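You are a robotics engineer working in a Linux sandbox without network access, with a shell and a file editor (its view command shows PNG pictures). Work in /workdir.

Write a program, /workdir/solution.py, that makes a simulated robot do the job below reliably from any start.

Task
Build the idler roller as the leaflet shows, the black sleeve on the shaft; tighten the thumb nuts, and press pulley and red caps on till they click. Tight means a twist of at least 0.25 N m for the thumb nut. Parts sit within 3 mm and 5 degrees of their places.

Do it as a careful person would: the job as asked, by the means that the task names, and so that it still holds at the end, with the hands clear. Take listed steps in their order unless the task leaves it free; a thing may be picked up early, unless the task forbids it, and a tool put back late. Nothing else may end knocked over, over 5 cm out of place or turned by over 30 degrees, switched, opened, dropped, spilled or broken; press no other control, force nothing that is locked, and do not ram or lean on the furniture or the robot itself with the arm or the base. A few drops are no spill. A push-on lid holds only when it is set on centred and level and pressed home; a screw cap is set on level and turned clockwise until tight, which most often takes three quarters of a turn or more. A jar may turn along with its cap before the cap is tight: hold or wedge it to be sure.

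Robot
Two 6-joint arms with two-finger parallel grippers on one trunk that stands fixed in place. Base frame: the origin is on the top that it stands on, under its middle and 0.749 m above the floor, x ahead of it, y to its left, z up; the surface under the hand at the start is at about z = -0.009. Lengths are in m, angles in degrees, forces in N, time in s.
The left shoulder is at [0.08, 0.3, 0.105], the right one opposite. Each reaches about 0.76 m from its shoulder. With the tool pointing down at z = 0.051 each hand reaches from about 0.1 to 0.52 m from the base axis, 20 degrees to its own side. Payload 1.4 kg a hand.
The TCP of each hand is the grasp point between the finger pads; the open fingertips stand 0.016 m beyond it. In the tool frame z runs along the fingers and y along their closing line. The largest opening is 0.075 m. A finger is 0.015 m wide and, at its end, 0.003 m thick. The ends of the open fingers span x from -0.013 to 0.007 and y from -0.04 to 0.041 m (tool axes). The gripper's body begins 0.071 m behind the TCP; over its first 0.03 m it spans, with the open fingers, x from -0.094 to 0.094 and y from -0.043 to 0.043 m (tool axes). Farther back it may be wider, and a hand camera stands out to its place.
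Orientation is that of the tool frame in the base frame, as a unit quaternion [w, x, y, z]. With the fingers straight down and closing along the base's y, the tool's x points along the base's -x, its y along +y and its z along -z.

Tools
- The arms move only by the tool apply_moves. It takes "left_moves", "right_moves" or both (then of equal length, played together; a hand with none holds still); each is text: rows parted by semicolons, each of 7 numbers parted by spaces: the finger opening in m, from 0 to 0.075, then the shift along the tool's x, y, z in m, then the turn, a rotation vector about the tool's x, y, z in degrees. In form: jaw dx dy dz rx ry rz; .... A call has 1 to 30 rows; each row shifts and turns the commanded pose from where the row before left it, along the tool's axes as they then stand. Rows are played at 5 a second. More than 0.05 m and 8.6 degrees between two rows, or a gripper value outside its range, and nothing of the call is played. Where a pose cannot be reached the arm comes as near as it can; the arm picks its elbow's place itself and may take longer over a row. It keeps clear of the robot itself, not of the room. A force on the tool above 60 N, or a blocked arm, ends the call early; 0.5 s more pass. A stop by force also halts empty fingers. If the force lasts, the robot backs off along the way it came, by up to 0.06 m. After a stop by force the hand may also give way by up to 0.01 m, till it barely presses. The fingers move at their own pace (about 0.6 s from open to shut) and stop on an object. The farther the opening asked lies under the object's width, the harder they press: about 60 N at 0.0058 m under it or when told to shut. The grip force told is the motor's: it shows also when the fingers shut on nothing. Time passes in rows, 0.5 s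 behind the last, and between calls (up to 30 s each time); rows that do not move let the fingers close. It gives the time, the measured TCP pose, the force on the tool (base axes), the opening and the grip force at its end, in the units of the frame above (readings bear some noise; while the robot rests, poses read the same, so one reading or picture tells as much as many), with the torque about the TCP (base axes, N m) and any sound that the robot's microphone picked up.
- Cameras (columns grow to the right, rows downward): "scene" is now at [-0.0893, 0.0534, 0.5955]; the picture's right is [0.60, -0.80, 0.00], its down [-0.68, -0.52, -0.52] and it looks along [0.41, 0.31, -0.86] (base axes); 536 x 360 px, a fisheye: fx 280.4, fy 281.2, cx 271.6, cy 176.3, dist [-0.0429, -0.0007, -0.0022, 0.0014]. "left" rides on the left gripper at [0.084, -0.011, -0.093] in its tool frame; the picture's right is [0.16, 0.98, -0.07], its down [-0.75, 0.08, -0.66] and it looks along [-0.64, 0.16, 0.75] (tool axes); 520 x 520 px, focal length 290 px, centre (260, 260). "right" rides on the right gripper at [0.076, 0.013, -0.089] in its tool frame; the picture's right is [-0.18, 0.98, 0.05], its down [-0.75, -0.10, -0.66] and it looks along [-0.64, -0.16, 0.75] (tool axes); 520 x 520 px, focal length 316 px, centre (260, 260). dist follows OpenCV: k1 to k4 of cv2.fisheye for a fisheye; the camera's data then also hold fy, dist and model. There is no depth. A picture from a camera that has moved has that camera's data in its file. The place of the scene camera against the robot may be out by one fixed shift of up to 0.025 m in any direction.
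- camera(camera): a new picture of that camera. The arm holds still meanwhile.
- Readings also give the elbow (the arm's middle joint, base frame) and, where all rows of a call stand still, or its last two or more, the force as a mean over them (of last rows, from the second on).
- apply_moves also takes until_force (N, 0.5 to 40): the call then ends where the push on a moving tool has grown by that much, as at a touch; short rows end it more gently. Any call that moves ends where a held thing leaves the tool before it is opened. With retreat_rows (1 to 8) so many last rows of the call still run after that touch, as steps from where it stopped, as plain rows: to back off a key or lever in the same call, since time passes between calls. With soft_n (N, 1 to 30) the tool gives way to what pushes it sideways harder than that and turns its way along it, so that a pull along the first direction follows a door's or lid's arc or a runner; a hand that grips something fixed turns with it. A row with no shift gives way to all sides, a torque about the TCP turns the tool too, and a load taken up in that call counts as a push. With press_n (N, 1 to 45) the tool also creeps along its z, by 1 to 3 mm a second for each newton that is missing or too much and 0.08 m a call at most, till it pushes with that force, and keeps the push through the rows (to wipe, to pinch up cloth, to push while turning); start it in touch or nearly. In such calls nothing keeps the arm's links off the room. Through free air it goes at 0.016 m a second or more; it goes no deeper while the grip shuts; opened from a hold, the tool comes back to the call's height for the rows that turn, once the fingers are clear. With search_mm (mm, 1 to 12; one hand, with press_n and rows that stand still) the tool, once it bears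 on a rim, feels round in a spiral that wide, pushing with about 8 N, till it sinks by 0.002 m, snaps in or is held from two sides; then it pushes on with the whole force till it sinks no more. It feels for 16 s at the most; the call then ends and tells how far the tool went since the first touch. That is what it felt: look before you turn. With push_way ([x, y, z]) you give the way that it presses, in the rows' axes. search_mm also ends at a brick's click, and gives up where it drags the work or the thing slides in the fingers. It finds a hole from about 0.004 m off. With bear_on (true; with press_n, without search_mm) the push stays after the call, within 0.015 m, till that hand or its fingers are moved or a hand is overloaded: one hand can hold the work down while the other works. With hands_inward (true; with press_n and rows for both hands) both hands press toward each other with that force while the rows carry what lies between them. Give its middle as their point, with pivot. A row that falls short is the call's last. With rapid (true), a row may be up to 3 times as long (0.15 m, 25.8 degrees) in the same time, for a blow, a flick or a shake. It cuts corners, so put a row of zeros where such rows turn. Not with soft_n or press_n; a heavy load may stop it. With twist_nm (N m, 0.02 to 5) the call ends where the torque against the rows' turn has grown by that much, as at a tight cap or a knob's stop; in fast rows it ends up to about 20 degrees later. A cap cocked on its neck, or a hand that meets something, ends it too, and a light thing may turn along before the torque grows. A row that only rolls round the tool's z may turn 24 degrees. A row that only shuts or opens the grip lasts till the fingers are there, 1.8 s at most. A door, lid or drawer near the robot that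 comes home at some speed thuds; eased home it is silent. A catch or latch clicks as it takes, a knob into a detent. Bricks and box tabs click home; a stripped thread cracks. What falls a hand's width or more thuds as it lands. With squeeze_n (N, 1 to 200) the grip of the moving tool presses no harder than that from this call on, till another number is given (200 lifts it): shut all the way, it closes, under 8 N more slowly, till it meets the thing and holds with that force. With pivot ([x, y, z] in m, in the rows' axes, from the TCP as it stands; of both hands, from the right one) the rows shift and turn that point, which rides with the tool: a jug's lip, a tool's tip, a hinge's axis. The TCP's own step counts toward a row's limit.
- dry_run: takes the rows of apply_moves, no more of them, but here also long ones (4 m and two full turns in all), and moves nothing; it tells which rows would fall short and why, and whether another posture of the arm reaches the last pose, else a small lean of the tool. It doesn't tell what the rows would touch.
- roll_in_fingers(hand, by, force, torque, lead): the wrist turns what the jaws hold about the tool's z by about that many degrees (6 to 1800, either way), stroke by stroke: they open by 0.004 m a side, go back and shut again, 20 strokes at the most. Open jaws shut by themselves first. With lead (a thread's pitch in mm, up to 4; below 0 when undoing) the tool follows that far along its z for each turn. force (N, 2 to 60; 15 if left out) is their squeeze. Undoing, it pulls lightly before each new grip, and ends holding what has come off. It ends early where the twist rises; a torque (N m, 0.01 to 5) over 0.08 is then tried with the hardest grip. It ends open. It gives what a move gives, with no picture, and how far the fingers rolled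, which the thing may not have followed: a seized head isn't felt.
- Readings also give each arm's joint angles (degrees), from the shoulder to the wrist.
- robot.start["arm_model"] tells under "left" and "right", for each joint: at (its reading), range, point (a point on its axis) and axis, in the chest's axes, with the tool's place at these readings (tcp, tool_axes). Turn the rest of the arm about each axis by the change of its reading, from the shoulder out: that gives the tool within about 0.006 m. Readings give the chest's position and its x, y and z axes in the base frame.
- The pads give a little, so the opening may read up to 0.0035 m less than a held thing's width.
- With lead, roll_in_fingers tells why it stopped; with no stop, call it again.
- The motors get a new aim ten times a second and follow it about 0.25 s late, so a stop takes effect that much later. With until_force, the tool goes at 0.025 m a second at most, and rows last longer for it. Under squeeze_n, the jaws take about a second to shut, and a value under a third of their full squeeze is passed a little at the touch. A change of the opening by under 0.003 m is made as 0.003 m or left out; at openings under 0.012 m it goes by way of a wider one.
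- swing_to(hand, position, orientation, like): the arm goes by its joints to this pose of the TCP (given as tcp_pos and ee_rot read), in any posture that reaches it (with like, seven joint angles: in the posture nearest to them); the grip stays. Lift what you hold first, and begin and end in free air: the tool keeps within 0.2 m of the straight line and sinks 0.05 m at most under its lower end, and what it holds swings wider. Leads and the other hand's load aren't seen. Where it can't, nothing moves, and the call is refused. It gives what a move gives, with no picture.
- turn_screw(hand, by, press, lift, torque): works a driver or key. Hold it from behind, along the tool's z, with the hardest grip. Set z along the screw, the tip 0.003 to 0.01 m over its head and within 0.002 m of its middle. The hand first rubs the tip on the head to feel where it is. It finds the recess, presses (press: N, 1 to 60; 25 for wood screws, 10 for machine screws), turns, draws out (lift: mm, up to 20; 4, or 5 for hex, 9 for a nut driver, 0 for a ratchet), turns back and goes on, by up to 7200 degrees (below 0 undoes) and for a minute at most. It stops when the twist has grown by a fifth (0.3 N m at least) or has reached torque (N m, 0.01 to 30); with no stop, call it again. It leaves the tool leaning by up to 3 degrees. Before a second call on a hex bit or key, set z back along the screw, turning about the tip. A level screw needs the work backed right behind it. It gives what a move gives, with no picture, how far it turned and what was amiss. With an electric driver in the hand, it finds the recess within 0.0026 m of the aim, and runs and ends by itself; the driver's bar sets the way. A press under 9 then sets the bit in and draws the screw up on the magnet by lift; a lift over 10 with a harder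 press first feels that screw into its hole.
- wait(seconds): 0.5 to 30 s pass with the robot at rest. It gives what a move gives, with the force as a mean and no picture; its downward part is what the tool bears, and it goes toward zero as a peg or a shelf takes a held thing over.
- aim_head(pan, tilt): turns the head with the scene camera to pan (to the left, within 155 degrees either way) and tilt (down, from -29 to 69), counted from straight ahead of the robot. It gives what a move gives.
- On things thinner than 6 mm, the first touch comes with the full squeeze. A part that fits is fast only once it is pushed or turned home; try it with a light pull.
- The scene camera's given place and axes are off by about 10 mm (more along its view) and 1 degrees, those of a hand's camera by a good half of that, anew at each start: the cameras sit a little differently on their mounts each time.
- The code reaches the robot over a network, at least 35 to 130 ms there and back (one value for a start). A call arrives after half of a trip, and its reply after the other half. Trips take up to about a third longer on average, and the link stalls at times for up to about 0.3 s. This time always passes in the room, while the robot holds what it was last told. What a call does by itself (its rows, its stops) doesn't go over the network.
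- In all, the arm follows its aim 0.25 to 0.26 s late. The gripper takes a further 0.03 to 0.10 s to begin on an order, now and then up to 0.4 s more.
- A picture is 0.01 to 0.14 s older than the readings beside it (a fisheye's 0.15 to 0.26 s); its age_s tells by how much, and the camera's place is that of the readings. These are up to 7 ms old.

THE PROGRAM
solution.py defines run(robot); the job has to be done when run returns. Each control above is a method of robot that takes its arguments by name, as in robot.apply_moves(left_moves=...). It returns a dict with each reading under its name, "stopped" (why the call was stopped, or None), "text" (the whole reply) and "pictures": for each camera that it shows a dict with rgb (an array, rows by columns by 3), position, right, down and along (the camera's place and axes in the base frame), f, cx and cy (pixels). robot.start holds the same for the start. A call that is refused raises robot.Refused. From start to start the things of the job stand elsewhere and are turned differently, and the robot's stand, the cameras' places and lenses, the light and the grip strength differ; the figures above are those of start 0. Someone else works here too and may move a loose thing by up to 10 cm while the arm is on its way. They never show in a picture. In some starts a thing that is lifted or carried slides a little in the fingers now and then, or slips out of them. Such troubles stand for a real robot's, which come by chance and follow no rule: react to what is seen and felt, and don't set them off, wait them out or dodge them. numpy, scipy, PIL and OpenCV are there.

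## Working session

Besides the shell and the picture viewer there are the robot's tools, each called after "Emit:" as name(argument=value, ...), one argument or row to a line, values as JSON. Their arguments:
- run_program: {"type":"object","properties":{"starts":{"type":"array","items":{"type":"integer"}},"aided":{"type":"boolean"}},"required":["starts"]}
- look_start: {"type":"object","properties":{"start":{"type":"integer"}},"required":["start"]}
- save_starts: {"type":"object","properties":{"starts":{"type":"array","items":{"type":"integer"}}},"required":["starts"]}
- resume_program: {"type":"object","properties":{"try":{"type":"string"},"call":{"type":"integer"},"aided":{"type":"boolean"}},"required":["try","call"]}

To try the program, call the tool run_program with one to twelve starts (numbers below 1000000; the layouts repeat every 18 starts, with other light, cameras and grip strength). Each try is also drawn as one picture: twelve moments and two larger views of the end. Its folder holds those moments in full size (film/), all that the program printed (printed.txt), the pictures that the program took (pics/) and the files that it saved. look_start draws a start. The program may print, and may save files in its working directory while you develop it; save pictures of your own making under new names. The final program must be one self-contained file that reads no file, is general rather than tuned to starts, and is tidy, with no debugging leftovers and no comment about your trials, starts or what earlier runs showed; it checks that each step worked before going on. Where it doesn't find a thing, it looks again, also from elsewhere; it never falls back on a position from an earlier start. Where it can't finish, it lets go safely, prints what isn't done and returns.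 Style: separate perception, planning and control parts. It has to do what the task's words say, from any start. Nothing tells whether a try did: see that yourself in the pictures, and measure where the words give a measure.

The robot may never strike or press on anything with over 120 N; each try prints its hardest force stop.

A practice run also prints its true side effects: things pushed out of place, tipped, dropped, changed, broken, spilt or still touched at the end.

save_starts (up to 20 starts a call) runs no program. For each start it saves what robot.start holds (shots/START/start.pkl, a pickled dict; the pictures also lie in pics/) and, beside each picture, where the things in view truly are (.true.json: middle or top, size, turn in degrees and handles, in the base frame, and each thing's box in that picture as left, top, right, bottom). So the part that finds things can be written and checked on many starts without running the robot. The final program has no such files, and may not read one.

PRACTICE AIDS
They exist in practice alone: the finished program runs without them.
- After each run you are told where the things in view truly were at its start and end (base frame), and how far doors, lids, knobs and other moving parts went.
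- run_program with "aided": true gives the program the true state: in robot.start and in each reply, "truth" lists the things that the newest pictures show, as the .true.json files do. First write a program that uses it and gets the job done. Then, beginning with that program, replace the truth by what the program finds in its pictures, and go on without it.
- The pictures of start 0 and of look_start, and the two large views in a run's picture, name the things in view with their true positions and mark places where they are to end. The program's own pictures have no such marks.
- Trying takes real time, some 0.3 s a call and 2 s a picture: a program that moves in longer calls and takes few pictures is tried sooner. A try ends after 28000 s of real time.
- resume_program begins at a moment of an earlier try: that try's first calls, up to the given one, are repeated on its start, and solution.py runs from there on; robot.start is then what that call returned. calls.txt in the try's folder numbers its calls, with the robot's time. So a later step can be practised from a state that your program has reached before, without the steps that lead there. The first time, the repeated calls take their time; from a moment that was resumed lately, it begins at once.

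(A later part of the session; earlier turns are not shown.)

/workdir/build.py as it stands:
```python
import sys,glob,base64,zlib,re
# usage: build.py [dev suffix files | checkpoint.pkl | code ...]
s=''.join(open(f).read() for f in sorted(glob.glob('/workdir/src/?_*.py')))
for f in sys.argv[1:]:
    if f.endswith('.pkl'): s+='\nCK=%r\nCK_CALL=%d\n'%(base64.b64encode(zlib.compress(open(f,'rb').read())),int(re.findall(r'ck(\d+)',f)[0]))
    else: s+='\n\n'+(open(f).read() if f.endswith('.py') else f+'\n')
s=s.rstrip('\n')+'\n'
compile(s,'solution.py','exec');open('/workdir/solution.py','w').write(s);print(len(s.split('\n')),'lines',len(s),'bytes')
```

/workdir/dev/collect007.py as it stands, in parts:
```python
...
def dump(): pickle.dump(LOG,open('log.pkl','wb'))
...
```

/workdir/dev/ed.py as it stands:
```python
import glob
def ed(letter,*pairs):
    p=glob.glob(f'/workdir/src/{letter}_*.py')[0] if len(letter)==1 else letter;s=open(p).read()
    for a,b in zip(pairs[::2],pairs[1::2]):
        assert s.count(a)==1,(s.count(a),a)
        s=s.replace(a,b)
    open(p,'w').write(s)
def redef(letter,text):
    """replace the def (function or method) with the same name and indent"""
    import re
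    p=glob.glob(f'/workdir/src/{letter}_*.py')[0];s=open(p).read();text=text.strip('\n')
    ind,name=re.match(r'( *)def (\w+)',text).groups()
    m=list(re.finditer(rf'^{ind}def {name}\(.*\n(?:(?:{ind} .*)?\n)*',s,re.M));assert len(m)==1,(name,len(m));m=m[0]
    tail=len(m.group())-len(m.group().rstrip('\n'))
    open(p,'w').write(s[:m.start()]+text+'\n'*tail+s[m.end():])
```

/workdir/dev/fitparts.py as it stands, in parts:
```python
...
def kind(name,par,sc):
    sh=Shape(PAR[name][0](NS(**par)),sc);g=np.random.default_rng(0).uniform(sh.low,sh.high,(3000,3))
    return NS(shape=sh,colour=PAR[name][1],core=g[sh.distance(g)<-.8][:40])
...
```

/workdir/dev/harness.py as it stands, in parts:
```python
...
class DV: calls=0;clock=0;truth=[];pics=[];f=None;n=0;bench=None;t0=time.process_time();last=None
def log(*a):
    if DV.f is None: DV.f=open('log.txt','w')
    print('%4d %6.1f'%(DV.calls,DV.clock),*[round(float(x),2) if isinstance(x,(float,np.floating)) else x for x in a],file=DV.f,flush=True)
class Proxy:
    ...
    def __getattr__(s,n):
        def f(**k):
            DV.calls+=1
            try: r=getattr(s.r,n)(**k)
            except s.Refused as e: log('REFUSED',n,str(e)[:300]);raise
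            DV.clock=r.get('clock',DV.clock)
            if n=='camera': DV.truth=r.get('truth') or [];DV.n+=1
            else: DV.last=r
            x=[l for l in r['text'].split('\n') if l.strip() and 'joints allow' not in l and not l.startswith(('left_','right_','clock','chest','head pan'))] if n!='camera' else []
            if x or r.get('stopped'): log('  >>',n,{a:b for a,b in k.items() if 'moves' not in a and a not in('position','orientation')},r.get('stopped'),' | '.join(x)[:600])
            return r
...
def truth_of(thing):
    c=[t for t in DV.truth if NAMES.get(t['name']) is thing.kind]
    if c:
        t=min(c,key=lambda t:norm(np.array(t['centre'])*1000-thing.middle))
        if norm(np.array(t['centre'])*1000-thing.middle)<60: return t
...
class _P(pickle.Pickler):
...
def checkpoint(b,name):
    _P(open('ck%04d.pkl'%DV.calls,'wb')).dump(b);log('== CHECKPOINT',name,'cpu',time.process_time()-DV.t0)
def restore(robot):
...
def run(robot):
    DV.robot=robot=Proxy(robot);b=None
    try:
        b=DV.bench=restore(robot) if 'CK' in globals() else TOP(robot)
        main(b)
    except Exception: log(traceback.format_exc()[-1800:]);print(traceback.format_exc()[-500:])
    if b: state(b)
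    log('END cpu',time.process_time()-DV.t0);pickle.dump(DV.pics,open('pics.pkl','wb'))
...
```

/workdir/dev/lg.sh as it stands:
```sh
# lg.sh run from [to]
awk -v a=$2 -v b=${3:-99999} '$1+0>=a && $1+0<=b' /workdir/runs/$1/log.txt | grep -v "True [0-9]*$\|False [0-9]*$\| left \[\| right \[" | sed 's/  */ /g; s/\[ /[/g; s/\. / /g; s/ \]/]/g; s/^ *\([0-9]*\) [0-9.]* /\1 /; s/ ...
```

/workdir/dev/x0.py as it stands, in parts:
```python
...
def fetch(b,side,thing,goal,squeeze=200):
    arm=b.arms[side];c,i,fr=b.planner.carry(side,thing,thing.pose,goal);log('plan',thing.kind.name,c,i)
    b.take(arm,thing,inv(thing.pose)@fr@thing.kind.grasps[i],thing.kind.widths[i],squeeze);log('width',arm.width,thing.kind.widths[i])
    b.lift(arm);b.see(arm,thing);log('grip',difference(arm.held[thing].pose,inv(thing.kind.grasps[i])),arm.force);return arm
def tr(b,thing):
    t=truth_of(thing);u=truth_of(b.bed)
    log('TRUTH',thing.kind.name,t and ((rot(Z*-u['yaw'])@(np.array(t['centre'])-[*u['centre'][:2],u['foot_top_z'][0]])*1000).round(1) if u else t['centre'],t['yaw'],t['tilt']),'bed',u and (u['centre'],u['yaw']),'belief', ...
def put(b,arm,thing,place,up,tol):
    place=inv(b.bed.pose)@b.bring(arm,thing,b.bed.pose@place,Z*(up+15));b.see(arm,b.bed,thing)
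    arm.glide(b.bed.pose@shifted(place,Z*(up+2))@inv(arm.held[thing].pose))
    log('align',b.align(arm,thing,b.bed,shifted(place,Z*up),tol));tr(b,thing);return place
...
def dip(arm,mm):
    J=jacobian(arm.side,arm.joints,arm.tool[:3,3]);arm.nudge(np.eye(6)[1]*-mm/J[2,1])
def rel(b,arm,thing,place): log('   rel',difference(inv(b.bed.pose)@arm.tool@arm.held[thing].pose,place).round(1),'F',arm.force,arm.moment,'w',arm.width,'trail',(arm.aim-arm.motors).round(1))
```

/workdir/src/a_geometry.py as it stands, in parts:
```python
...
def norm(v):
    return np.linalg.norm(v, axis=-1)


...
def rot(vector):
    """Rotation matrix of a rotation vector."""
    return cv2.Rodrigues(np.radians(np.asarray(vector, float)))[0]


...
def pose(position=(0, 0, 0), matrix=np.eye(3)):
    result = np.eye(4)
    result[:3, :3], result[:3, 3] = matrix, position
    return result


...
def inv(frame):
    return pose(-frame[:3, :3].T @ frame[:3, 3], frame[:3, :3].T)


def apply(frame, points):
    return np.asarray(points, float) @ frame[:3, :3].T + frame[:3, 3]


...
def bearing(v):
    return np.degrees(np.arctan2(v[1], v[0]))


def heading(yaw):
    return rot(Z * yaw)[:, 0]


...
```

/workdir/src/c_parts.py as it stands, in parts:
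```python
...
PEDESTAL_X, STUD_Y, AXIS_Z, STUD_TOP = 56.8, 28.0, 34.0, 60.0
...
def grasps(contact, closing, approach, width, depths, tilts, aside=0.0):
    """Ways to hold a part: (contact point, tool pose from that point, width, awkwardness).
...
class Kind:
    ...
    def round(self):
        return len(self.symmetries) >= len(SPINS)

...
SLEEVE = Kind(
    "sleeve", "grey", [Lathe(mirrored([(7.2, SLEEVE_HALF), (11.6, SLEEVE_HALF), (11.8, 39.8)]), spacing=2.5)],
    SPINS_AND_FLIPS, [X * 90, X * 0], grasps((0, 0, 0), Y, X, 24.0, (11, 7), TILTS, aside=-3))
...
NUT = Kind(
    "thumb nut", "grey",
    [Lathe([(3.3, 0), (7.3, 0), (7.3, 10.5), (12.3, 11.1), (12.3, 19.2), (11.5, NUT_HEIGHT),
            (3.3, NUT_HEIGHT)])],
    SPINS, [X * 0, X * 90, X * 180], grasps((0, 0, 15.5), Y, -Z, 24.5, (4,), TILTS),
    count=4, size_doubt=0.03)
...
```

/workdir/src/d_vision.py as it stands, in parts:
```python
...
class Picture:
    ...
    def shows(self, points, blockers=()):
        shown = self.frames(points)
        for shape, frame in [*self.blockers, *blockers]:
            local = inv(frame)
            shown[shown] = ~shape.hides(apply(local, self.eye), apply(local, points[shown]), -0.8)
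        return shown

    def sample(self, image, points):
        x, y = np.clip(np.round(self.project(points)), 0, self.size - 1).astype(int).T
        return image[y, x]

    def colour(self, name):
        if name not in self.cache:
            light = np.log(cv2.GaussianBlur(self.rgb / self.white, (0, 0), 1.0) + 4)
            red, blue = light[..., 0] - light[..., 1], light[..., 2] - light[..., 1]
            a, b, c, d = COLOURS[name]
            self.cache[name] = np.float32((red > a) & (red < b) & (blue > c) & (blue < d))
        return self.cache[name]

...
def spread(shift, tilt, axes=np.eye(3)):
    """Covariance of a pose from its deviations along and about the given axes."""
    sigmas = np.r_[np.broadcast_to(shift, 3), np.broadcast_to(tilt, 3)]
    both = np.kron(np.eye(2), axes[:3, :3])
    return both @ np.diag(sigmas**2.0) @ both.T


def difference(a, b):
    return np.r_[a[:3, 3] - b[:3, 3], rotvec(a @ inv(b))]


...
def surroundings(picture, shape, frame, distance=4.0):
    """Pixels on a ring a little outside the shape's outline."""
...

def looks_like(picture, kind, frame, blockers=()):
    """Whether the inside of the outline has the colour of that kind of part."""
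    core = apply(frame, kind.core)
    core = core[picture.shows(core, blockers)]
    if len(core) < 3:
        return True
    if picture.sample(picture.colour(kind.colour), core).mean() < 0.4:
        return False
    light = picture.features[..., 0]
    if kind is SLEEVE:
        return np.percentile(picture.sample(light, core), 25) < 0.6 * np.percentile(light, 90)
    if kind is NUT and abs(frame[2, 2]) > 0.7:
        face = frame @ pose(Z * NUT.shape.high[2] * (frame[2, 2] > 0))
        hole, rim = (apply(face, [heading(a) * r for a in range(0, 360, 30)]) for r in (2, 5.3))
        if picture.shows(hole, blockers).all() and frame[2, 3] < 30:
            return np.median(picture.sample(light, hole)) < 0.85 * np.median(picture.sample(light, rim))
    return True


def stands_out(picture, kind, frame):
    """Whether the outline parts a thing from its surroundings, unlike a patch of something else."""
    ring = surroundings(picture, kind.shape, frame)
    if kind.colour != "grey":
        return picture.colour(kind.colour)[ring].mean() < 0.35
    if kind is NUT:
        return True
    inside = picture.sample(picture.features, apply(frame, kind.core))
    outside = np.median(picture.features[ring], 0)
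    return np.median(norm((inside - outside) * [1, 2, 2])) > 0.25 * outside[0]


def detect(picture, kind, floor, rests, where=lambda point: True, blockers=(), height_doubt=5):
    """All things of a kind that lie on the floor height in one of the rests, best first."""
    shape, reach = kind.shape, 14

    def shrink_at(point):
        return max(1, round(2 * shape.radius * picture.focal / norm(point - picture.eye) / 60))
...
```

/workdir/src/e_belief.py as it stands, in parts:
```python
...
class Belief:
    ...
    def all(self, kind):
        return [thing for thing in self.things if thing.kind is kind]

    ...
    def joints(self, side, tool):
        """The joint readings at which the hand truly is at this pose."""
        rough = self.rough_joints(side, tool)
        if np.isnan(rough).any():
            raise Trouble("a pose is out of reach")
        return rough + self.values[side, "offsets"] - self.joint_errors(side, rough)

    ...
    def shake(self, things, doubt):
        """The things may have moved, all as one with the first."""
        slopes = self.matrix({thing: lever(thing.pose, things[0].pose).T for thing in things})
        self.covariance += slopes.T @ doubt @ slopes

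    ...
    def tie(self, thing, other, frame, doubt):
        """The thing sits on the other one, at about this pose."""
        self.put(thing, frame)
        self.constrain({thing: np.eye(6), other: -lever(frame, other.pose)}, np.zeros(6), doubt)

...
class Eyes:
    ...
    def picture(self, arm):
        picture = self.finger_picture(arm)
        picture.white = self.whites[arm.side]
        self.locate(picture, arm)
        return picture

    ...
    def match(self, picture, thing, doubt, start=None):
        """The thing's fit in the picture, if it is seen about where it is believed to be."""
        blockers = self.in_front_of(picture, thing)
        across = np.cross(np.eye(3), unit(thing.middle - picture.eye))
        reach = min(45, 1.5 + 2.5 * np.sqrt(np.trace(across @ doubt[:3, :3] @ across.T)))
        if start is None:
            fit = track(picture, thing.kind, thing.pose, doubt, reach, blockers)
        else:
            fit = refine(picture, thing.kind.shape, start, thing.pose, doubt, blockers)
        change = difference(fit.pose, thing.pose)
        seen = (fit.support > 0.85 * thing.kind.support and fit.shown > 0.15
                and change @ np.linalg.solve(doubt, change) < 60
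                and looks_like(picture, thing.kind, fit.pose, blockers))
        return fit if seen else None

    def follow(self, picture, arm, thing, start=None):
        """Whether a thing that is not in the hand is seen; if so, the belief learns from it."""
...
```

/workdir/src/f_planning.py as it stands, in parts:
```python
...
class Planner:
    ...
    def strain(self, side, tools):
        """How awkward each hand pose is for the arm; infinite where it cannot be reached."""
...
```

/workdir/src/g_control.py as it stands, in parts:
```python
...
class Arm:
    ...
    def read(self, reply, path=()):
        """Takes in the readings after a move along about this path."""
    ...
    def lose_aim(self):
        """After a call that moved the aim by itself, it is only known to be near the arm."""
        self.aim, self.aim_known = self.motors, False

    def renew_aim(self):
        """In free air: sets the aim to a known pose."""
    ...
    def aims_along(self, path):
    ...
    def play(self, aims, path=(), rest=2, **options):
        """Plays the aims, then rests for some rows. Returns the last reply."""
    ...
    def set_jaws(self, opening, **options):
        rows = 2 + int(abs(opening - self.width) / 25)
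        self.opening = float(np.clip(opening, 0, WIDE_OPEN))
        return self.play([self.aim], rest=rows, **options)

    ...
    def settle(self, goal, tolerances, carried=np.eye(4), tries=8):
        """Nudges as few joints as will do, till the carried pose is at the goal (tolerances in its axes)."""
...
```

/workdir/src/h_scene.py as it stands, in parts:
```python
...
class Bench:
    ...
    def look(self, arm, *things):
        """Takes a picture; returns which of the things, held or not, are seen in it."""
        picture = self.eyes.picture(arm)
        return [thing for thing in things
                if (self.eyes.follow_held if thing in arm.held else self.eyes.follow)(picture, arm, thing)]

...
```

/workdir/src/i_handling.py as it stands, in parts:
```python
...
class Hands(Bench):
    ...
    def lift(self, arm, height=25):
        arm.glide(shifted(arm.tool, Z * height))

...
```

Emit:
run_program(
  starts=[13],
  aided=true,
)

```text
start 13: the program ran to its end; ended at 154 s after 101 calls; force stops 0; side effects: the hand isn't clear of idler nut0; picture: runs/012_start13/film.png
truly, at the start (base frame, m): bearing bed middle [0.306, 0.054, 0.023], turned -99.0 degrees; bearing shell middle [0.323, 0.412, 0.005], turned 77.0 degrees; bearing shell middle [0.31, 0.358, 0.005], turned 77.0 degrees; bearing shell middle [0.291, 0.314, 0.005], turned 1.0 degrees; bearing shell middle [0.301, 0.241, 0.005], turned 45.0 degrees; idler shaft middle [0.452, 0.298, 0.012], turned -13.0 degrees; roller sleeve middle [0.397, 0.359, 0.017], turned -13.0 degrees; bearing cap middle [0.329, -0.202, 0.01], turned -83.0 degrees; bearing cap middle [0.348, -0.27, 0.01], turned 31.0 degrees; belt pulley middle [0.372, 0.256, 0.017], turned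 -13.0 degrees; nipple cap middle [0.324, -0.352, 0.004], turned -51.0 degrees; thumb nut middle [0.232, -0.19, 0.007], turned -7.0 degrees; thumb nut middle [0.23, -0.249, 0.007], turned 32.0 degrees; nipple cap middle [0.363, -0.329, 0.004], turned 64.0 degrees; thumb nut middle [0.223, -0.304, 0.007], turned -37.0 degrees; thumb nut middle [0.231, -0.37, 0.007], turned 8.0 degrees
truly, at the end (base frame, m): bearing bed middle [0.306, 0.054, 0.023], turned -99.0 degrees; bearing shell middle [0.323, 0.412, 0.005], turned 77.0 degrees; bearing shell middle [0.31, 0.358, 0.005], turned 77.0 degrees; bearing shell middle [0.291, 0.314, 0.005], turned 1.0 degrees; bearing shell middle [0.301, 0.241, 0.005], turned 45.0 degrees; idler shaft middle [0.452, 0.298, 0.012], turned -13.0 degrees; roller sleeve middle [0.397, 0.359, 0.017], turned -13.0 degrees; bearing cap middle [0.33, -0.202, 0.01], turned -83.0 degrees; bearing cap middle [0.298, 0.0, 0.041], turned 81.0 degrees; belt pulley middle [0.372, 0.256, 0.017], turned -13.0 degrees; thumb nut middle [0.235, -0.188, 0.007], turned -3.0 degrees; thumb nut middle [0.23, -0.249, 0.007], turned 32.0 degrees; thumb nut middle [0.223, -0.304, 0.007], turned -37.0 degrees; thumb nut middle [0.231, -0.37, 0.007], turned 8.0 degrees; idler cap tray middle [0.296, -0.283, 0.001], turned -95.0 degrees; idler shaft tray middle [0.372, 0.315, 0.006], turned -103.0 degrees
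^^^^^^^^^^^^^^^^^^^^^^^^^^^^^^^^^^^^^^^^^^^^^^^^^^^^^^^^^^^^
  File "solution.py", line 1485, in follow
    return self.play(self.aims_along(path), path, rest)
           ~~~~~~~~~^^^^^^^^^^^^^^^^^^^^^^^^^^^^^^^^^^^
  File "solution.py", line 1481, in play
    raise Trouble(f"the {self.side} arm was stopped: {reply['stopped'] or 'out of reach'}")
<run_path>.Trouble: the right arm was stopped: stopped in row 5 (right hand): the held thing left the tool; the commanded pose is now the measured one
```

```bash
cd /workdir; sh dev/lg.sh 012_start13 50 | sed -n '/CHECK/,$p'
```

```text
61 == CHECKPOINT prepared cpu 11.61
61 plan bearing cap 1.19 11
64 bearing cap s0.84 v0.76 [-0.1 0.4 -0.1 0.1 0.1 0.2] m0
66 bearing cap s0.83 v0.77 [0.1 -0.1 -0.2 0.1 0.1 -0.2] m0
66 settle True 0 [-1.2 0.8 -2.4 -0.5 -0.1 0.4]
68 bearing cap s0.74 v0.89 [-0 -0.3 -0.7 -0.1 -0 0.1] m2
69 settle True 1 [0.3 0.6 -0.5 -0 -0.5 0.1]
70 width 22.7 23.16
72 bearing cap s0.79 v0.71 [0.7 -0 -0.7 -1 -0.1 -0.8] m4
72 bearing cap s0.77 v0.71 [0.8 -0 -0.8 -1.1 -0.2 -0.8] m2
72 grip [-0.19 0.64 0.07 0.42 -0.9 0.86] [0.3 1.3 -3.6]
74 bed s0.84 v0.26 [0 -1.3 0.2 0.1 0.1 -0.2] m2
74 bearing cap s0.68 v0.71 [-0 0 0 0 0.1 -0] m0
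74 bearing cap s0.68 v0.71 [-0.2 0.1 0.3 0.1 0.4 -0.1] m0
76 bed s0.80 v0.22 [-0.5 1.2 0.3 0.1 -0 0.2] m10
76 bearing cap s0.64 v0.72 [-0 0.1 0.1 0.1 -0.1 0.1] m1
76 bearing cap s0.65 v0.74 [-0.2 0.2 0.5 0.1 0 0.1] m0
79 settle True 3 [0.3 -0.2 0 -0.4 0.2 0.1]
80 bed s0.86 v0.22 [-0.1 0.1 -0 0.1 0 -0] m0
80 bearing cap s0.62 v0.73 [-0 0 0 0 -0 0.] m0
80 bearing cap s0.65 v0.73 [-0.1 0.1 0.3 0.2 0.2 0.1] m0
80 align True
80 TRUTH bearing cap (array([55.6, 0.7, 74]), 81.0, 1) bed ([0.306, 0.054, 0.023], -99.0) belief [55.14 -0.07 73.04]
80 == CHECKPOINT cap aligned cpu 12.55
82 bed s0.85 v0.22 [-0.3 -0.3 -0.7 -0 0.1 -0] m3
82 bearing cap s0.65 v0.74 [-0 0 0 -0 -0 -0.1] m0
82 bearing cap s0.66 v0.72 [-0.2 0 0.3 -0.1 0.1 -0.1] m0
82 rel [0.7 -0.2 23 -0.8 -0.3 0.1] F [-0.6 -0.2 0.2] [-0.05 -0.05 -0.02] w 22.7 trail [-0.4 1 0.5 -0.2 1 0.4]
82 TRUTH bearing cap (array([55.6, 0.7, 69]), 81.0, 1) bed ([0.306, 0.054, 0.023], -99.0) belief [55.37 -0.03 68.02]
84 bed s0.83 v0.22 [-0.3 -0.1 -0.2 0 0.1 0] m1
84 bearing cap s0.65 v0.74 [-0 0 0 -0.1 -0 0.1] m0
84 bearing cap s0.65 v0.75 [-0.2 0 0.3 -0.1 0.2 0.1] m0
84 rel [0.1 -0.3 19.4 -1 -0.4 0.1] F [0.1 0 -0.8] [-0.03 -0.03 -0.01] w 22.7 trail [-0.4 1.4 0.2 0.3 0.8 0.4]
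84 TRUTH bearing cap (array([54.6, 0.5, 65]), 81.0, 1) bed ([0.306, 0.054, 0.023], -99.0) belief [54.74 -0.12 64.44]
86 bed s0.84 v0.21 [0 0.1 -0 0.1 0 -0] m0
86 bearing cap s0.64 v0.75 [0 0 0 0 0 0.] m0
86 bearing cap s0.66 v0.75 [-0.2 0.1 0.5 0 0.4 0] m0
86 rel [-0 -0.3 16.6 -1.2 -0.6 0.1] F [-0.3 1.1 1.1] [-0.03 -0.04 0] w 22.7 trail [-0.3 1.6 0 0.5 0.8 0.4]
86 TRUTH bearing cap (array([54.6, 0.5, 62]), 81.0, 1) bed ([0.306, 0.054, 0.023], -99.0) belief [54.62 -0.02 61.67]
88 bed s0.73 v0.21 [0.2 0.3 0.8 0.1 -0.1 0] m2
88 bearing cap s0.60 v0.64 [-0 -0 0.1 0 0.1 0.1] m0
88 bearing cap s0.60 v0.67 [0.3 -0.1 -0.2 -0.1 0.1 0] m0
88 TRUTH bearing cap (array([54.6, 0.5, 47]), 81.0, 1) bed ([0.306, 0.054, 0.023], -99.0) belief [54.38 0.44 46.01]
88 rel [-0.4 0.4 1 -0.3 -0.1 -0.3] F [3.9 4.1 2.5] [-0.05 0.02 0.03] w 22.7 trail [0.4 -1.5 1.6 -1.3 -1 -0.4]
91 bed s0.78 v0.27 [-0.2 -0.2 0.3 0 0 -0] m1
91 bearing cap s0.67 v0.70 [-0.7 0 1 -0.6 0.5 -0.3] m1
91 TRUTH bearing cap (array([54.6, 0.5, 47]), 81.0, 0) bed ([0.306, 0.054, 0.023], -99.0) belief [54.3 -0.15 46.83]
91 == CHECKPOINT cap on cpu 13.13
91 plan thumb nut 0.14 5
93 thumb nut s0.73 v1.00 [0.5 -0.9 1.6 -0.1 0.1 0] m0
95 thumb nut s0.64 v1.00 [0.4 -0.2 0.9 0 -0 0.3] m0
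96 settle True 1 [-0.1 0.1 -0.7 -0.4 0.1 -0.1]
98 thumb nut s0.56 v1.00 [0 0.2 0.7 -0.2 -0.4 -0.4] m2
99 settle True 1 [-0.1 -0 -0.9 -0.2 0.7 0.4]
100 width 22.4 23.61
101 >> apply_moves {} stopped in row 5 (right hand): the held thing left the tool; the commanded pose is now the measured one stopped in row 5 (right hand): the held thing left the tool; the commanded pose is now the measured one
101 Traceback (most recent call last):
101 scale 96.37 table -4.03
101 END cpu 13.5
```

```bash
cd /workdir; sh dev/lg.sh 012_start13 50 | grep scale;  python dev/show.py 012_start13 4 390 93:nut:2 95:nut:2 98:nut:2 98:-:60 68:cap:1.2 80:cap:1.2 88:cap:1.2 91:cap:1.2
```

```text
101 scale 96.37 table -4.03
```

View /workdir/v/a.png

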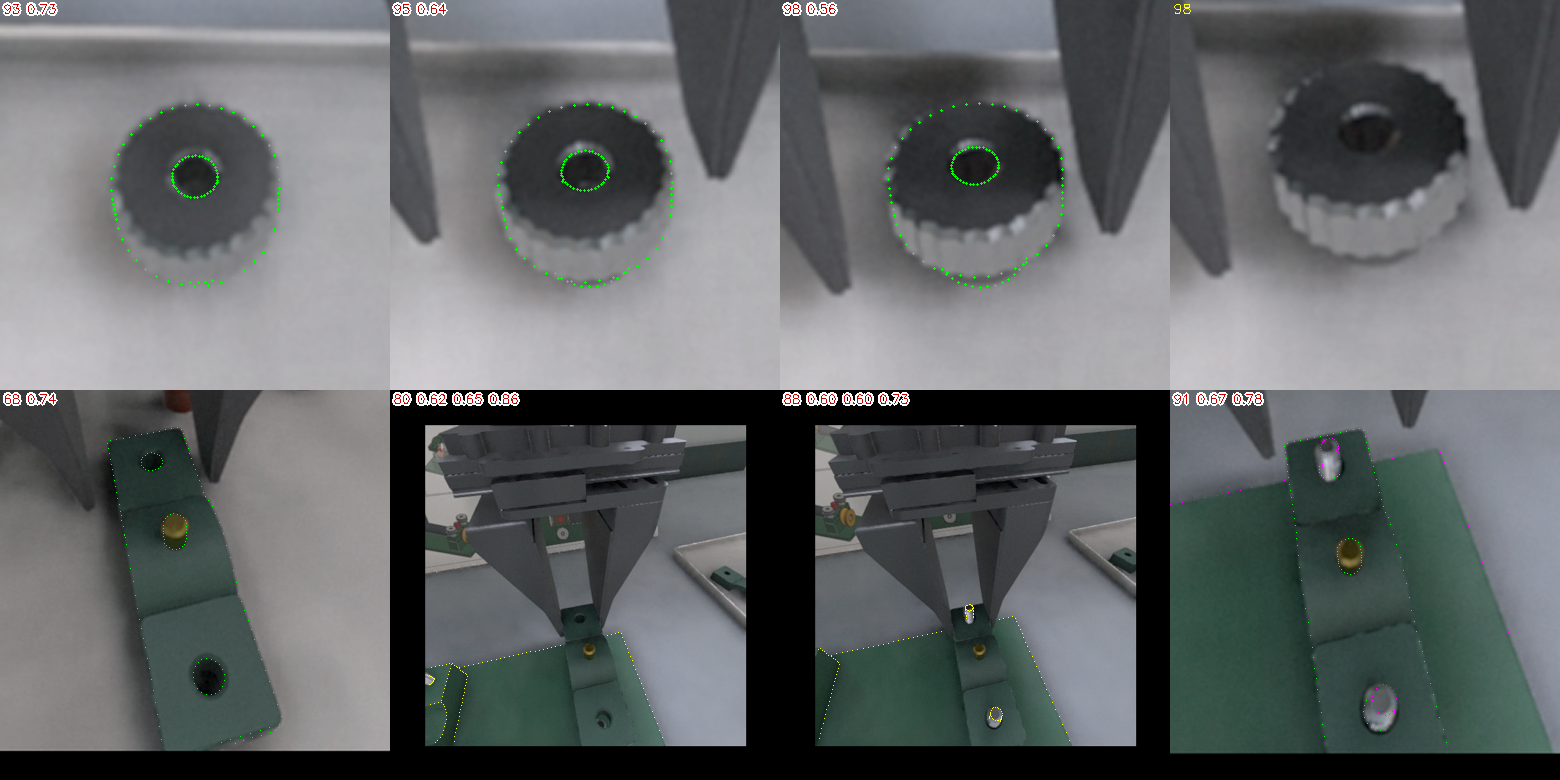

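```bash
cd /workdir; cat >> dev/x0.py <<'E'
def fetch2(b,side,thing,goal,squeeze=200):
    for i in range(3):
        try: return fetch(b,side,thing,goal,squeeze)
        except Trouble as e:
            arm=b.arms[side];log('TROUBLE',e,arm.width);p=thing.pose;arm.held={};arm.set_jaws(60);b.lift(arm,20);b.belief.shake([thing],spread((8,8,.1),(.1,.1,5)));b.look(arm,thing)
E
cat > dev/x2.py <<'E'
def main(b):
    s=b.belief.scale
    thing=b.belief.all(NUT)[0];place=pose(np.array([PEDESTAL_X,-STUD_Y,STUD_TOP])*s)
    arm=fetch2(b,'right',thing,b.bed.pose@place)
    place=put(b,arm,thing,place,2.5,(.6,.6,1.5,2,2,30));checkpoint(b,'nut aligned')
    for i in range(4):
        dip(arm,2);b.look(arm,b.bed,thing);rel(b,arm,thing,place);tr(b,thing)
    checkpoint(b,'nut down')
    for i in range(3):
        arm.read(b.robot.roll_in_fingers(hand='right',by=360,lead=1.0,torque=.3));arm.lose_aim();b.look(arm,b.bed,thing);rel(b,arm,thing,place);tr(b,thing);log(truth_of(thing))
E
python build.py dev/harness.py dev/x0.py dev/x2.py runs/012_start13/ck0091.pkl; sed -n '88,93p' runs/012_start13/calls.txt
```

```text
1900 lines 404387 bytes
88 136.0 s camera
89 137.3 s apply_moves
90 139.1 s apply_moves
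91 139.1 s camera
92 144.9 s apply_moves
93 144.9 s camera
```

Emit:
resume_program(
  try="012_start13",
  call=91,
  aided=true,
)

```text
start 13: the program ran to its end; ended at 177 s after 33 calls; force stops 0; side effects: none; picture: runs/013_start13/film.png
truly, at the start (base frame, m): bearing bed middle [0.306, 0.054, 0.023], turned -99.0 degrees; bearing shell middle [0.323, 0.412, 0.005], turned 77.0 degrees; bearing shell middle [0.31, 0.358, 0.005], turned 77.0 degrees; bearing shell middle [0.291, 0.314, 0.005], turned 1.0 degrees; bearing shell middle [0.301, 0.241, 0.005], turned 45.0 degrees; idler shaft middle [0.452, 0.298, 0.012], turned -13.0 degrees; roller sleeve middle [0.397, 0.359, 0.017], turned -13.0 degrees; bearing cap middle [0.329, -0.202, 0.01], turned -83.0 degrees; bearing cap middle [0.348, -0.27, 0.01], turned 31.0 degrees; belt pulley middle [0.372, 0.256, 0.017], turned -13.0 degrees; nipple cap middle [0.324, -0.352, 0.004], turned -51.0 degrees; thumb nut middle [0.232, -0.19, 0.007], turned -7.0 degrees; thumb nut middle [0.23, -0.249, 0.007], turned 32.0 degrees; nipple cap middle [0.363, -0.329, 0.004], turned 64.0 degrees; thumb nut middle [0.223, -0.304, 0.007], turned -37.0 degrees; thumb nut middle [0.231, -0.37, 0.007], turned 8.0 degrees
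truly, at the end (base frame, m): bearing bed middle [0.306, 0.054, 0.023], turned -99.0 degrees; bearing shell middle [0.323, 0.412, 0.005], turned 77.0 degrees; bearing shell middle [0.31, 0.358, 0.005], turned 77.0 degrees; bearing shell middle [0.291, 0.314, 0.005], turned 1.0 degrees; bearing shell middle [0.301, 0.241, 0.005], turned 45.0 degrees; idler shaft middle [0.452, 0.298, 0.012], turned -13.0 degrees; roller sleeve middle [0.397, 0.359, 0.017], turned -13.0 degrees; bearing cap middle [0.33, -0.202, 0.01], turned -83.0 degrees; bearing cap middle [0.298, 0.0, 0.041], turned 81.0 degrees; belt pulley middle [0.372, 0.256, 0.017], turned -13.0 degrees; nipple cap middle [0.324, -0.352, 0.004], turned -51.0 degrees; thumb nut middle [0.235, -0.188, 0.007], turned -5.0 degrees; thumb nut middle [0.23, -0.249, 0.007], turned 32.0 degrees; nipple cap middle [0.363, -0.329, 0.004], turned 64.0 degrees; thumb nut middle [0.223, -0.304, 0.007], turned -37.0 degrees; thumb nut middle [0.231, -0.37, 0.007], turned 8.0 degrees
0));checkpoint(b,'nut aligned')
  File "solution.py", line 1873, in put
    place=inv(b.bed.pose)@b.bring(arm,thing,b.bed.pose@place,Z*(up+15));b.see(arm,b.bed,thing)
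                          ~~~~~~~^^^^^^^^^^^^^^^^^^^^^^^^^^^^^^^^^^^^^^
  File "solution.py", line 1756, in bring
    _, frame = self.planner.reach(arm.side, thing, goal, inv(arm.held[thing].pose), arm.width + GAP_TO_LEAVE, way_in)
                                  ^^^^^^^^
AttributeError: 'NoneType' object has no attribute 'side'
```

```bash
cd /workdir; ls runs | tail -2; sh dev/lg.sh $(ls runs | tail -1) 0
```

```text
012_start13
013_start13
91 plan thumb nut 0.14 5
93 thumb nut s0.79 v1.00 [0.5 -0.9 2 0 0 -0] m0
95 thumb nut s0.70 v1.00 [0 -0.1 0.7 -0 -0.2 -0.1] m0
95 settle True 0 [-1.1 -1.7 -1.3 0.4 -0.2 -0.1]
97 thumb nut s0.61 v1.00 [0.3 0.2 0.5 -0.1 -0.1 0.1] m1
98 settle True 1 [-0.2 0.4 0.6 -0.6 0.4 -0.1]
99 width 22.4 23.61
100 >> apply_moves {} stopped in row 5 (right hand): the held thing left the tool; the commanded pose is now the measured one stopped in row 5 (right hand): the held thing left the tool; the commanded pose is now the measured one
100 TROUBLE the right arm was stopped: stopped in row 5 (right hand): the held thing left the tool; the commanded pose is now the measured one 0.0
103 thumb nut s0.71 v1.00 [4.5 1.9 0.7 -0.1 0 0] m0
103 plan thumb nut 0.14 5
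106 thumb nut s0.75 v1.00 [-0.2 0.3 -0.5 0 -0 -0] m0
108 thumb nut s0.70 v1.00 [0.2 -0 0.6 -0.1 -0.2 -0] m0
108 settle True 0 [-1.4 -1.4 -1.3 0.4 -0.3 -0.4]
110 thumb nut s0.67 v1.00 [-0 0.3 -0.1 -0.1 -0.2 0] m1
111 settle True 1 [0.7 -0.4 -0.8 0.3 0.3 0.7]
112 width 22.4 23.6
114 thumb nut NOT SEEN s0.66 v0.69 [-0.1 0.2 0.3 -0.1 -0.8 -0] m0
114 thumb nut NOT SEEN s0.67 v0.69 [-0.1 0 0.5 -0.1 -0.9 0] m0
115 thumb nut NOT SEEN s0.67 v0.69 [-0.1 0.2 0.3 -0.2 -0.9 -0] m1
115 thumb nut NOT SEEN s0.68 v0.69 [-0.1 -0 0.6 0 -1 -0] m0
115 TROUBLE the thumb nut is not where it was 22.4
118 thumb nut s0.58 v1.00 [-0.6 -8.2 -9.1 -0.2 0.1 1] m7
118 plan thumb nut 0.13 5
120 thumb nut NOT SEEN s0.10 v1.00 [-1.1 -3.4 0 0.1 0 0.2] m2
121 thumb nut NOT SEEN s0.11 v1.00 [-1 -3.5 -0.1 0.1 0 0] m2
121 TROUBLE the thumb nut is not where it was 53.4
124 thumb nut s0.74 v1.00 [-2.8 15.6 -14.3 -0.1 -0 0.4] m13
124 Traceback (most recent call last):
 File "solution.py", line 1857, in run
 main(b)
 ~~~~^^^
 File "solution.py", line 1891, in main
 place=put(b,arm,thing,place,2.5,(.6,.6,1.5,2,2,30));checkpoint(b,'nut aligned')
 File "solution.py", line 1873, in put
 place=inv(b.bed.pose)@b.bring(arm,thing,b.bed.pose@place,Z*(up+15));b.see(arm,b.bed,thing)
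 ~~~~~~~^^^^^^^^^^^^^^^^^^^^^^^^^^^^^^^^^^^^^^
 File "solution.py", line 1756, in bring
 _, frame = self.planner.reach(arm.side, thing, goal, inv(arm.held[thing].pose), arm.width + GAP_TO_LEAVE, way_in)
 ^^^^^^^^
AttributeError: 'NoneType' object has no attribute 'side'

124 scale 96.36 table -4.06
124 END cpu 1.28
```

```bash
cd /workdir; python - <<'E'
exec(open('/workdir/dev/ed.py').read())
redef('d','''
def looks_like(picture, kind, frame, blockers=()):
    """Whether the inside of the outline has the colour of that kind of part."""
    core = apply(frame, kind.core)
    core = core[picture.shows(core, blockers)]
    return len(core) < 3 or picture.sample(picture.colour(kind.colour), core).mean() > 0.4
''')
redef('d','''
def stands_out(picture, kind, frame):
    """Whether the outline parts a thing from its surroundings, unlike a patch of something else."""
    ring, light = surroundings(picture, kind.shape, frame), picture.features[..., 0]
    if kind.colour != "grey":
        return picture.colour(kind.colour)[ring].mean() < 0.35
    if kind is NUT:
        face = frame @ pose(Z * NUT.shape.high[2] * (frame[2, 2] > 0))
        hole, rim = (np.median(picture.sample(light, apply(face, [heading(a) * radius for a in range(0, 360, 30)])))
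                     for radius in (2, 5.3))
        return abs(frame[2, 2]) < 0.7 or hole < 0.85 * max(rim, 0.7 * np.median(light[ring]))
    inside = picture.sample(picture.features, apply(frame, kind.core))
    outside = np.median(picture.features[ring], 0)
    if kind is SLEEVE and np.percentile(inside[:, 0], 25) > 0.6 * np.percentile(light, 90):
        return False
    return np.median(norm((inside - outside) * [1, 2, 2])) > 0.25 * outside[0]
''')
ed('e',"and looks_like(picture, thing.kind, fit.pose, blockers))",'and (thing.kind.colour == "grey" or looks_like(picture, thing.kind, fit.pose, blockers)))')
ed('/workdir/dev/harness.py',"    _P(open('ck%04d.pkl'%DV.calls,'wb')).dump(b);","    f=b.planner.furniture;b.planner.furniture=[];_P(open('ck%04d.pkl'%DV.calls,'wb')).dump(b);b.planner.furniture=f;",",r.get('stopped'),' | '",",' | '","print(traceback.format_exc()[-500:])","print(traceback.format_exc()[-120:])")
E
python build.py dev/harness.py dev/x0.py dev/x2.py runs/012_start13/ck0091.pkl
```

```text
1893 lines 404320 bytes
```

Emit:
resume_program(
  try="012_start13",
  call=91,
  aided=true,
)

```text
start 13: the program ran to its end; ended at 270 s after 31 calls; force stops 0; side effects: idler nut0 is still touched; idler top1 is still touched; picture: runs/014_start13/film.png
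truly, at the start (base frame, m): bearing bed middle [0.306, 0.054, 0.023], turned -99.0 degrees; bearing shell middle [0.323, 0.412, 0.005], turned 77.0 degrees; bearing shell middle [0.31, 0.358, 0.005], turned 77.0 degrees; bearing shell middle [0.291, 0.314, 0.005], turned 1.0 degrees; bearing shell middle [0.301, 0.241, 0.005], turned 45.0 degrees; idler shaft middle [0.452, 0.298, 0.012], turned -13.0 degrees; roller sleeve middle [0.397, 0.359, 0.017], turned -13.0 degrees; bearing cap middle [0.329, -0.202, 0.01], turned -83.0 degrees; bearing cap middle [0.348, -0.27, 0.01], turned 31.0 degrees; belt pulley middle [0.372, 0.256, 0.017], turned -13.0 degrees; nipple cap middle [0.324, -0.352, 0.004], turned -51.0 degrees; thumb nut middle [0.232, -0.19, 0.007], turned -7.0 degrees; thumb nut middle [0.23, -0.249, 0.007], turned 32.0 degrees; nipple cap middle [0.363, -0.329, 0.004], turned 64.0 degrees; thumb nut middle [0.223, -0.304, 0.007], turned -37.0 degrees; thumb nut middle [0.231, -0.37, 0.007], turned 8.0 degrees
truly, at the end (base frame, m): bearing bed middle [0.306, 0.054, 0.023], turned -99.0 degrees; bearing shell middle [0.323, 0.412, 0.005], turned 77.0 degrees; bearing shell middle [0.31, 0.358, 0.005], turned 77.0 degrees; bearing shell middle [0.291, 0.314, 0.005], turned 1.0 degrees; bearing shell middle [0.301, 0.241, 0.005], turned 45.0 degrees; idler shaft middle [0.452, 0.298, 0.012], turned -13.0 degrees; roller sleeve middle [0.397, 0.359, 0.017], turned -13.0 degrees; bearing cap middle [0.33, -0.202, 0.01], turned -83.0 degrees; bearing cap middle [0.297, 0.0, 0.041], turned 81.0 degrees; belt pulley middle [0.372, 0.256, 0.017], turned -13.0 degrees; thumb nut middle [0.271, 0.004, 0.056], turned -175.0 degrees; thumb nut middle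 [0.23, -0.249, 0.007], turned 32.0 degrees; thumb nut middle [0.223, -0.304, 0.007], turned -37.0 degrees; idler shaft tray middle [0.372, 0.315, 0.006], turned -103.0 degrees; idler cap tray middle [0.296, -0.283, 0.001], turned -95.0 degrees; idler roller leaflet middle [0.596, 0.008, 0.127], turned -98.0 degrees
```

```bash
cd /workdir; sh dev/lg.sh $(ls runs | tail -1) 112
```

```text
112 bed s0.71 v0.65 [-0.6 0 -0.2 -0.1 0.1 0.1] m8
112 thumb nut s0.60 v0.70 [-0 0 0 0 0 0.] m0
112 thumb nut s0.59 v0.70 [-0.1 0 0.1 0.2 0.1 0] m0
112 rel [-0.7 0.5 -1.2 -0.2 0.3 -1.2] F [-0.9 -3.7 3.7] [0.05 0.03 0.06] w 22.4 trail [0.3 1.7 0.6 -0.5 -0.6 -0.5]
112 TRUTH thumb nut (array([53.6, -24.9, 67]), -57.0, 0) bed ([0.306, 0.054, 0.023], -99.0) belief [54.12 -26.42 66.28]
114 bed s0.72 v0.64 [-0.1 0.1 -0.1 -0 0 0.1] m2
114 thumb nut s0.58 v0.70 [-0 -0 0 0.1 0.1 0] m0
114 thumb nut s0.58 v0.70 [-0.1 -0.1 0.2 0.2 0.3 0] m0
114 rel [-0.8 0.7 -1.3 -0.3 0.4 -1.2] F [-0.8 -2.3 3.5] [0.05 0.05 0.06] w 22.4 trail [0.4 1.9 0.6 -0.4 -0.6 -0.5]
114 TRUTH thumb nut (array([53.6, -24.9, 67]), -57.0, 0) bed ([0.306, 0.054, 0.023], -99.0) belief [54.02 -26.3 66.24]
116 bed s0.70 v0.64 [-0.1 0.2 -0.1 -0 0 0.1] m1
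116 thumb nut s0.59 v0.70 [-0 0 0 0.1 0.1 0] m0
116 thumb nut s0.58 v0.70 [-0 0.1 -0 0.4 0.2 0] m0
116 rel [-0.9 0.7 -1.3 -0.4 0.5 -1.2] F [-0.4 -1 4.1] [0.01 0.02 0.05] w 22.4 trail [0.3 2 0.6 -0.4 -0.6 -0.5]
116 TRUTH thumb nut (array([53.6, -24.9, 67]), -57.0, 0) bed ([0.306, 0.054, 0.023], -99.0) belief [53.98 -26.28 66.23]
116 == CHECKPOINT nut down cpu 1.4
117 >> roll_in_fingers {'hand': 'right', 'by': 360, 'lead': 1.0, 'torque': 0.3} fingers rolled: 115.0 | strokes: 5 | stopped: the arm has no room for the strokes
118 bed s0.69 v0.32 [1.1 0.9 0.8 0.1 -0.1 0.1] m2
118 thumb nut NOT SEEN s0.30 v0.67 [-0.1 -0.1 0.1 0.2 -0.2 0] m2
118 thumb nut s0.67 v0.83 [2.7 -1.7 12.1 2.4 1.1 -0.2] m18
118 rel [-1.6 -1.7 -4.9 -0.6 -2.1 -98.2] F [0.4 3.5 1.4] [0.02 -0.02 0.04] w 23.4 trail [0 0 0 0 0 0.]
118 TRUTH thumb nut (array([54.9, -26.7, 62]), -162.0, 0) bed ([0.306, 0.054, 0.023], -99.0) belief [53.06 -28.39 62.56]
118 {'name': 'thumb nut', 'centre': [0.271, 0.004, 0.056], 'size': [0.024, 0.024, 0.019], 'yaw': -162.0, 'tilt': 0, 'foot_top_z': [0.047, 0.066]}
119 >> roll_in_fingers {'hand': 'right', 'by': 360, 'lead': 1.0, 'torque': 0.3} fingers rolled: 3.0 | strokes: 3 | stopped: the arm has no room for the strokes
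120 bed s0.72 v0.24 [2 -1.2 0.7 0 -0 -0.2] m15
120 thumb nut NOT SEEN s0.06 v0.70 [0.1 -0.1 -0 -0.3 -0.1 -0] m0
120 thumb nut NOT SEEN s0.24 v0.71 [2.1 -4.1 4.6 13.2 6.4 0.1] m8
120 rel [-11.8 -7.3 -18.7 -1.4 1.4 -115.4] F [-0.4 1.7 1] [0.08 -0.11 0.03] w 21.4 trail [0 0 0 0 0 0.]
120 TRUTH thumb nut (array([54.9, -26.7, 62]), -174.0, 0) bed ([0.306, 0.054, 0.023], -99.0) belief [43.22 -34.33 48.8]
120 {'name': 'thumb nut', 'centre': [0.271, 0.004, 0.056], 'size': [0.024, 0.024, 0.019], 'yaw': -174.0, 'tilt': 0, 'foot_top_z': [0.047, 0.066]}
121 >> roll_in_fingers {'hand': 'right', 'by': 360, 'lead': 1.0, 'torque': 0.3} fingers rolled: 3.0 | strokes: 3 | stopped: the arm has no room for the strokes
122 bed s0.60 v0.23 [1.2 -0.6 0.4 -0 0.1 -0.1] m15
122 thumb nut NOT SEEN s0.09 v0.71 [-0.1 0.2 0.2 0.1 0.1 0] m0
122 thumb nut NOT SEEN s0.20 v0.67 [2.3 -5.1 5.4 2.6 1.6 0.1] m7
122 rel [-16.1 -9.2 -25.1 -2.4 2.6 -116.3] F [1.4 3.8 1.5] [-0.01 -0.02 -0.03] w 20.8 trail [0 0 0 0 0 0.]
122 TRUTH thumb nut (array([54.9, -26.7, 62]), -175.0, 0) bed ([0.306, 0.054, 0.023], -99.0) belief [39.19 -36.33 42.4]
122 {'name': 'thumb nut', 'centre': [0.271, 0.004, 0.056], 'size': [0.024, 0.024, 0.019], 'yaw': -175.0, 'tilt': 0, 'foot_top_z': [0.047, 0.066]}
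122 scale 96.07 table -4.13
122 END cpu 1.81
```

```bash
cd /workdir; tail -3 runs/014_start13/calls.txt; cat > dev/x2.py <<'E'
def main(b):
    s=b.belief.scale;arm=b.arms['right'];thing=b.belief.all(NUT)[0];g=NUT.grasps[5]
    def tool(spin,z): return b.bed.pose@pose((PEDESTAL_X*s,-STUD_Y*s,z),rot(Z*spin))@g
    here=inv(b.bed.pose)@arm.tool@inv(g);s0=bearing(here[:,0]);z=here[2,3]
    sp=s0+np.arange(-240,241,8.);ok=np.isfinite(b.planner.strain('right',np.array([tool(x,z) for x in sp])));lo=hi=30
    while ok[lo-1]: lo-=1
    while ok[hi+1]: hi+=1
    log('range',sp[lo]-s0,sp[hi]-s0);at=30
    for k in range(8):
        for part in np.array_split(np.arange(at,lo-1,-1),2):
            path=[b.belief.joints('right',tool(sp[i],z-2)) for i in part]
            try: arm.play(arm.aims_along(path),path,0,twist_nm=.45)
            except Trouble as e: pass
            log('  turned',difference(arm.tool,tool(sp[part[-1]],z)).round(1),arm.force,arm.moment,arm.width)
            if not arm.aim_known: break
        stop=not arm.aim_known;arm.held={};arm.set_jaws(38);arm.renew_aim()
        now=s0+(bearing((inv(b.bed.pose)@arm.tool@inv(g))[:,0])-s0+180)%360-180
        arm.follow([b.belief.joints('right',tool(x,z+2)) for x in np.arange(now,sp[hi]+1,7)]);at=hi
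        b.belief.tie(thing,b.bed,b.bed.pose@pose((PEDESTAL_X*s,-STUD_Y*s,z)),spread((.2,.2,3),.3));b.look(arm,b.bed,thing);z=(inv(b.bed.pose)@thing.pose)[2,3];tr(b,thing)
        if stop: break
        arm.settle(tool(sp[hi],z),(1.2,1.5,1.5,2,2,10));arm.set_jaws(0)
        checkpoint(b,'stroke')
    checkpoint(b,'end')
E
python build.py dev/harness.py dev/x0.py dev/x2.py runs/014_start13/ck0116.pkl
```

```text
120 239.1 s camera
121 269.9 s roll_in_fingers
122 269.9 s camera
1906 lines 295634 bytes
```

Emit:
resume_program(
  try="014_start13",
  call=116,
  aided=true,
)

```text
start 13: the program ran to its end; ended at 329 s after 68 calls; force stops 0; side effects: idler nut0 is still touched; picture: runs/015_start13/film.png
truly, at the start (base frame, m): bearing bed middle [0.306, 0.054, 0.023], turned -99.0 degrees; bearing shell middle [0.323, 0.412, 0.005], turned 77.0 degrees; bearing shell middle [0.31, 0.358, 0.005], turned 77.0 degrees; bearing shell middle [0.291, 0.314, 0.005], turned 1.0 degrees; bearing shell middle [0.301, 0.241, 0.005], turned 45.0 degrees; idler shaft middle [0.452, 0.298, 0.012], turned -13.0 degrees; roller sleeve middle [0.397, 0.359, 0.017], turned -13.0 degrees; bearing cap middle [0.329, -0.202, 0.01], turned -83.0 degrees; bearing cap middle [0.348, -0.27, 0.01], turned 31.0 degrees; belt pulley middle [0.372, 0.256, 0.017], turned -13.0 degrees; nipple cap middle [0.324, -0.352, 0.004], turned -51.0 degrees; thumb nut middle [0.232, -0.19, 0.007], turned -7.0 degrees; thumb nut middle [0.23, -0.249, 0.007], turned 32.0 degrees; nipple cap middle [0.363, -0.329, 0.004], turned 64.0 degrees; thumb nut middle [0.223, -0.304, 0.007], turned -37.0 degrees; thumb nut middle [0.231, -0.37, 0.007], turned 8.0 degrees
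truly, at the end (base frame, m): bearing bed middle [0.306, 0.054, 0.023], turned -99.0 degrees; bearing shell middle [0.323, 0.412, 0.005], turned 77.0 degrees; bearing shell middle [0.31, 0.358, 0.005], turned 77.0 degrees; bearing shell middle [0.291, 0.314, 0.005], turned 1.0 degrees; bearing shell middle [0.301, 0.241, 0.005], turned 45.0 degrees; idler shaft middle [0.452, 0.298, 0.012], turned -13.0 degrees; roller sleeve middle [0.397, 0.359, 0.017], turned -13.0 degrees; bearing cap middle [0.33, -0.202, 0.01], turned -83.0 degrees; bearing cap middle [0.298, 0.0, 0.041], turned 81.0 degrees; belt pulley middle [0.372, 0.256, 0.017], turned -13.0 degrees; thumb nut middle [0.271, 0.004, 0.052], turned 17.0 degrees; thumb nut middle [0.23, -0.249, 0.007], turned 32.0 degrees; thumb nut middle [0.223, -0.304, 0.007], turned -37.0 degrees; idler cap tray middle [0.296, -0.283, 0.001], turned -95.0 degrees; idler shaft tray middle [0.372, 0.315, 0.006], turned -103.0 degrees; idler roller leaflet middle [0.596, 0.008, 0.127], turned -98.0 degrees
```

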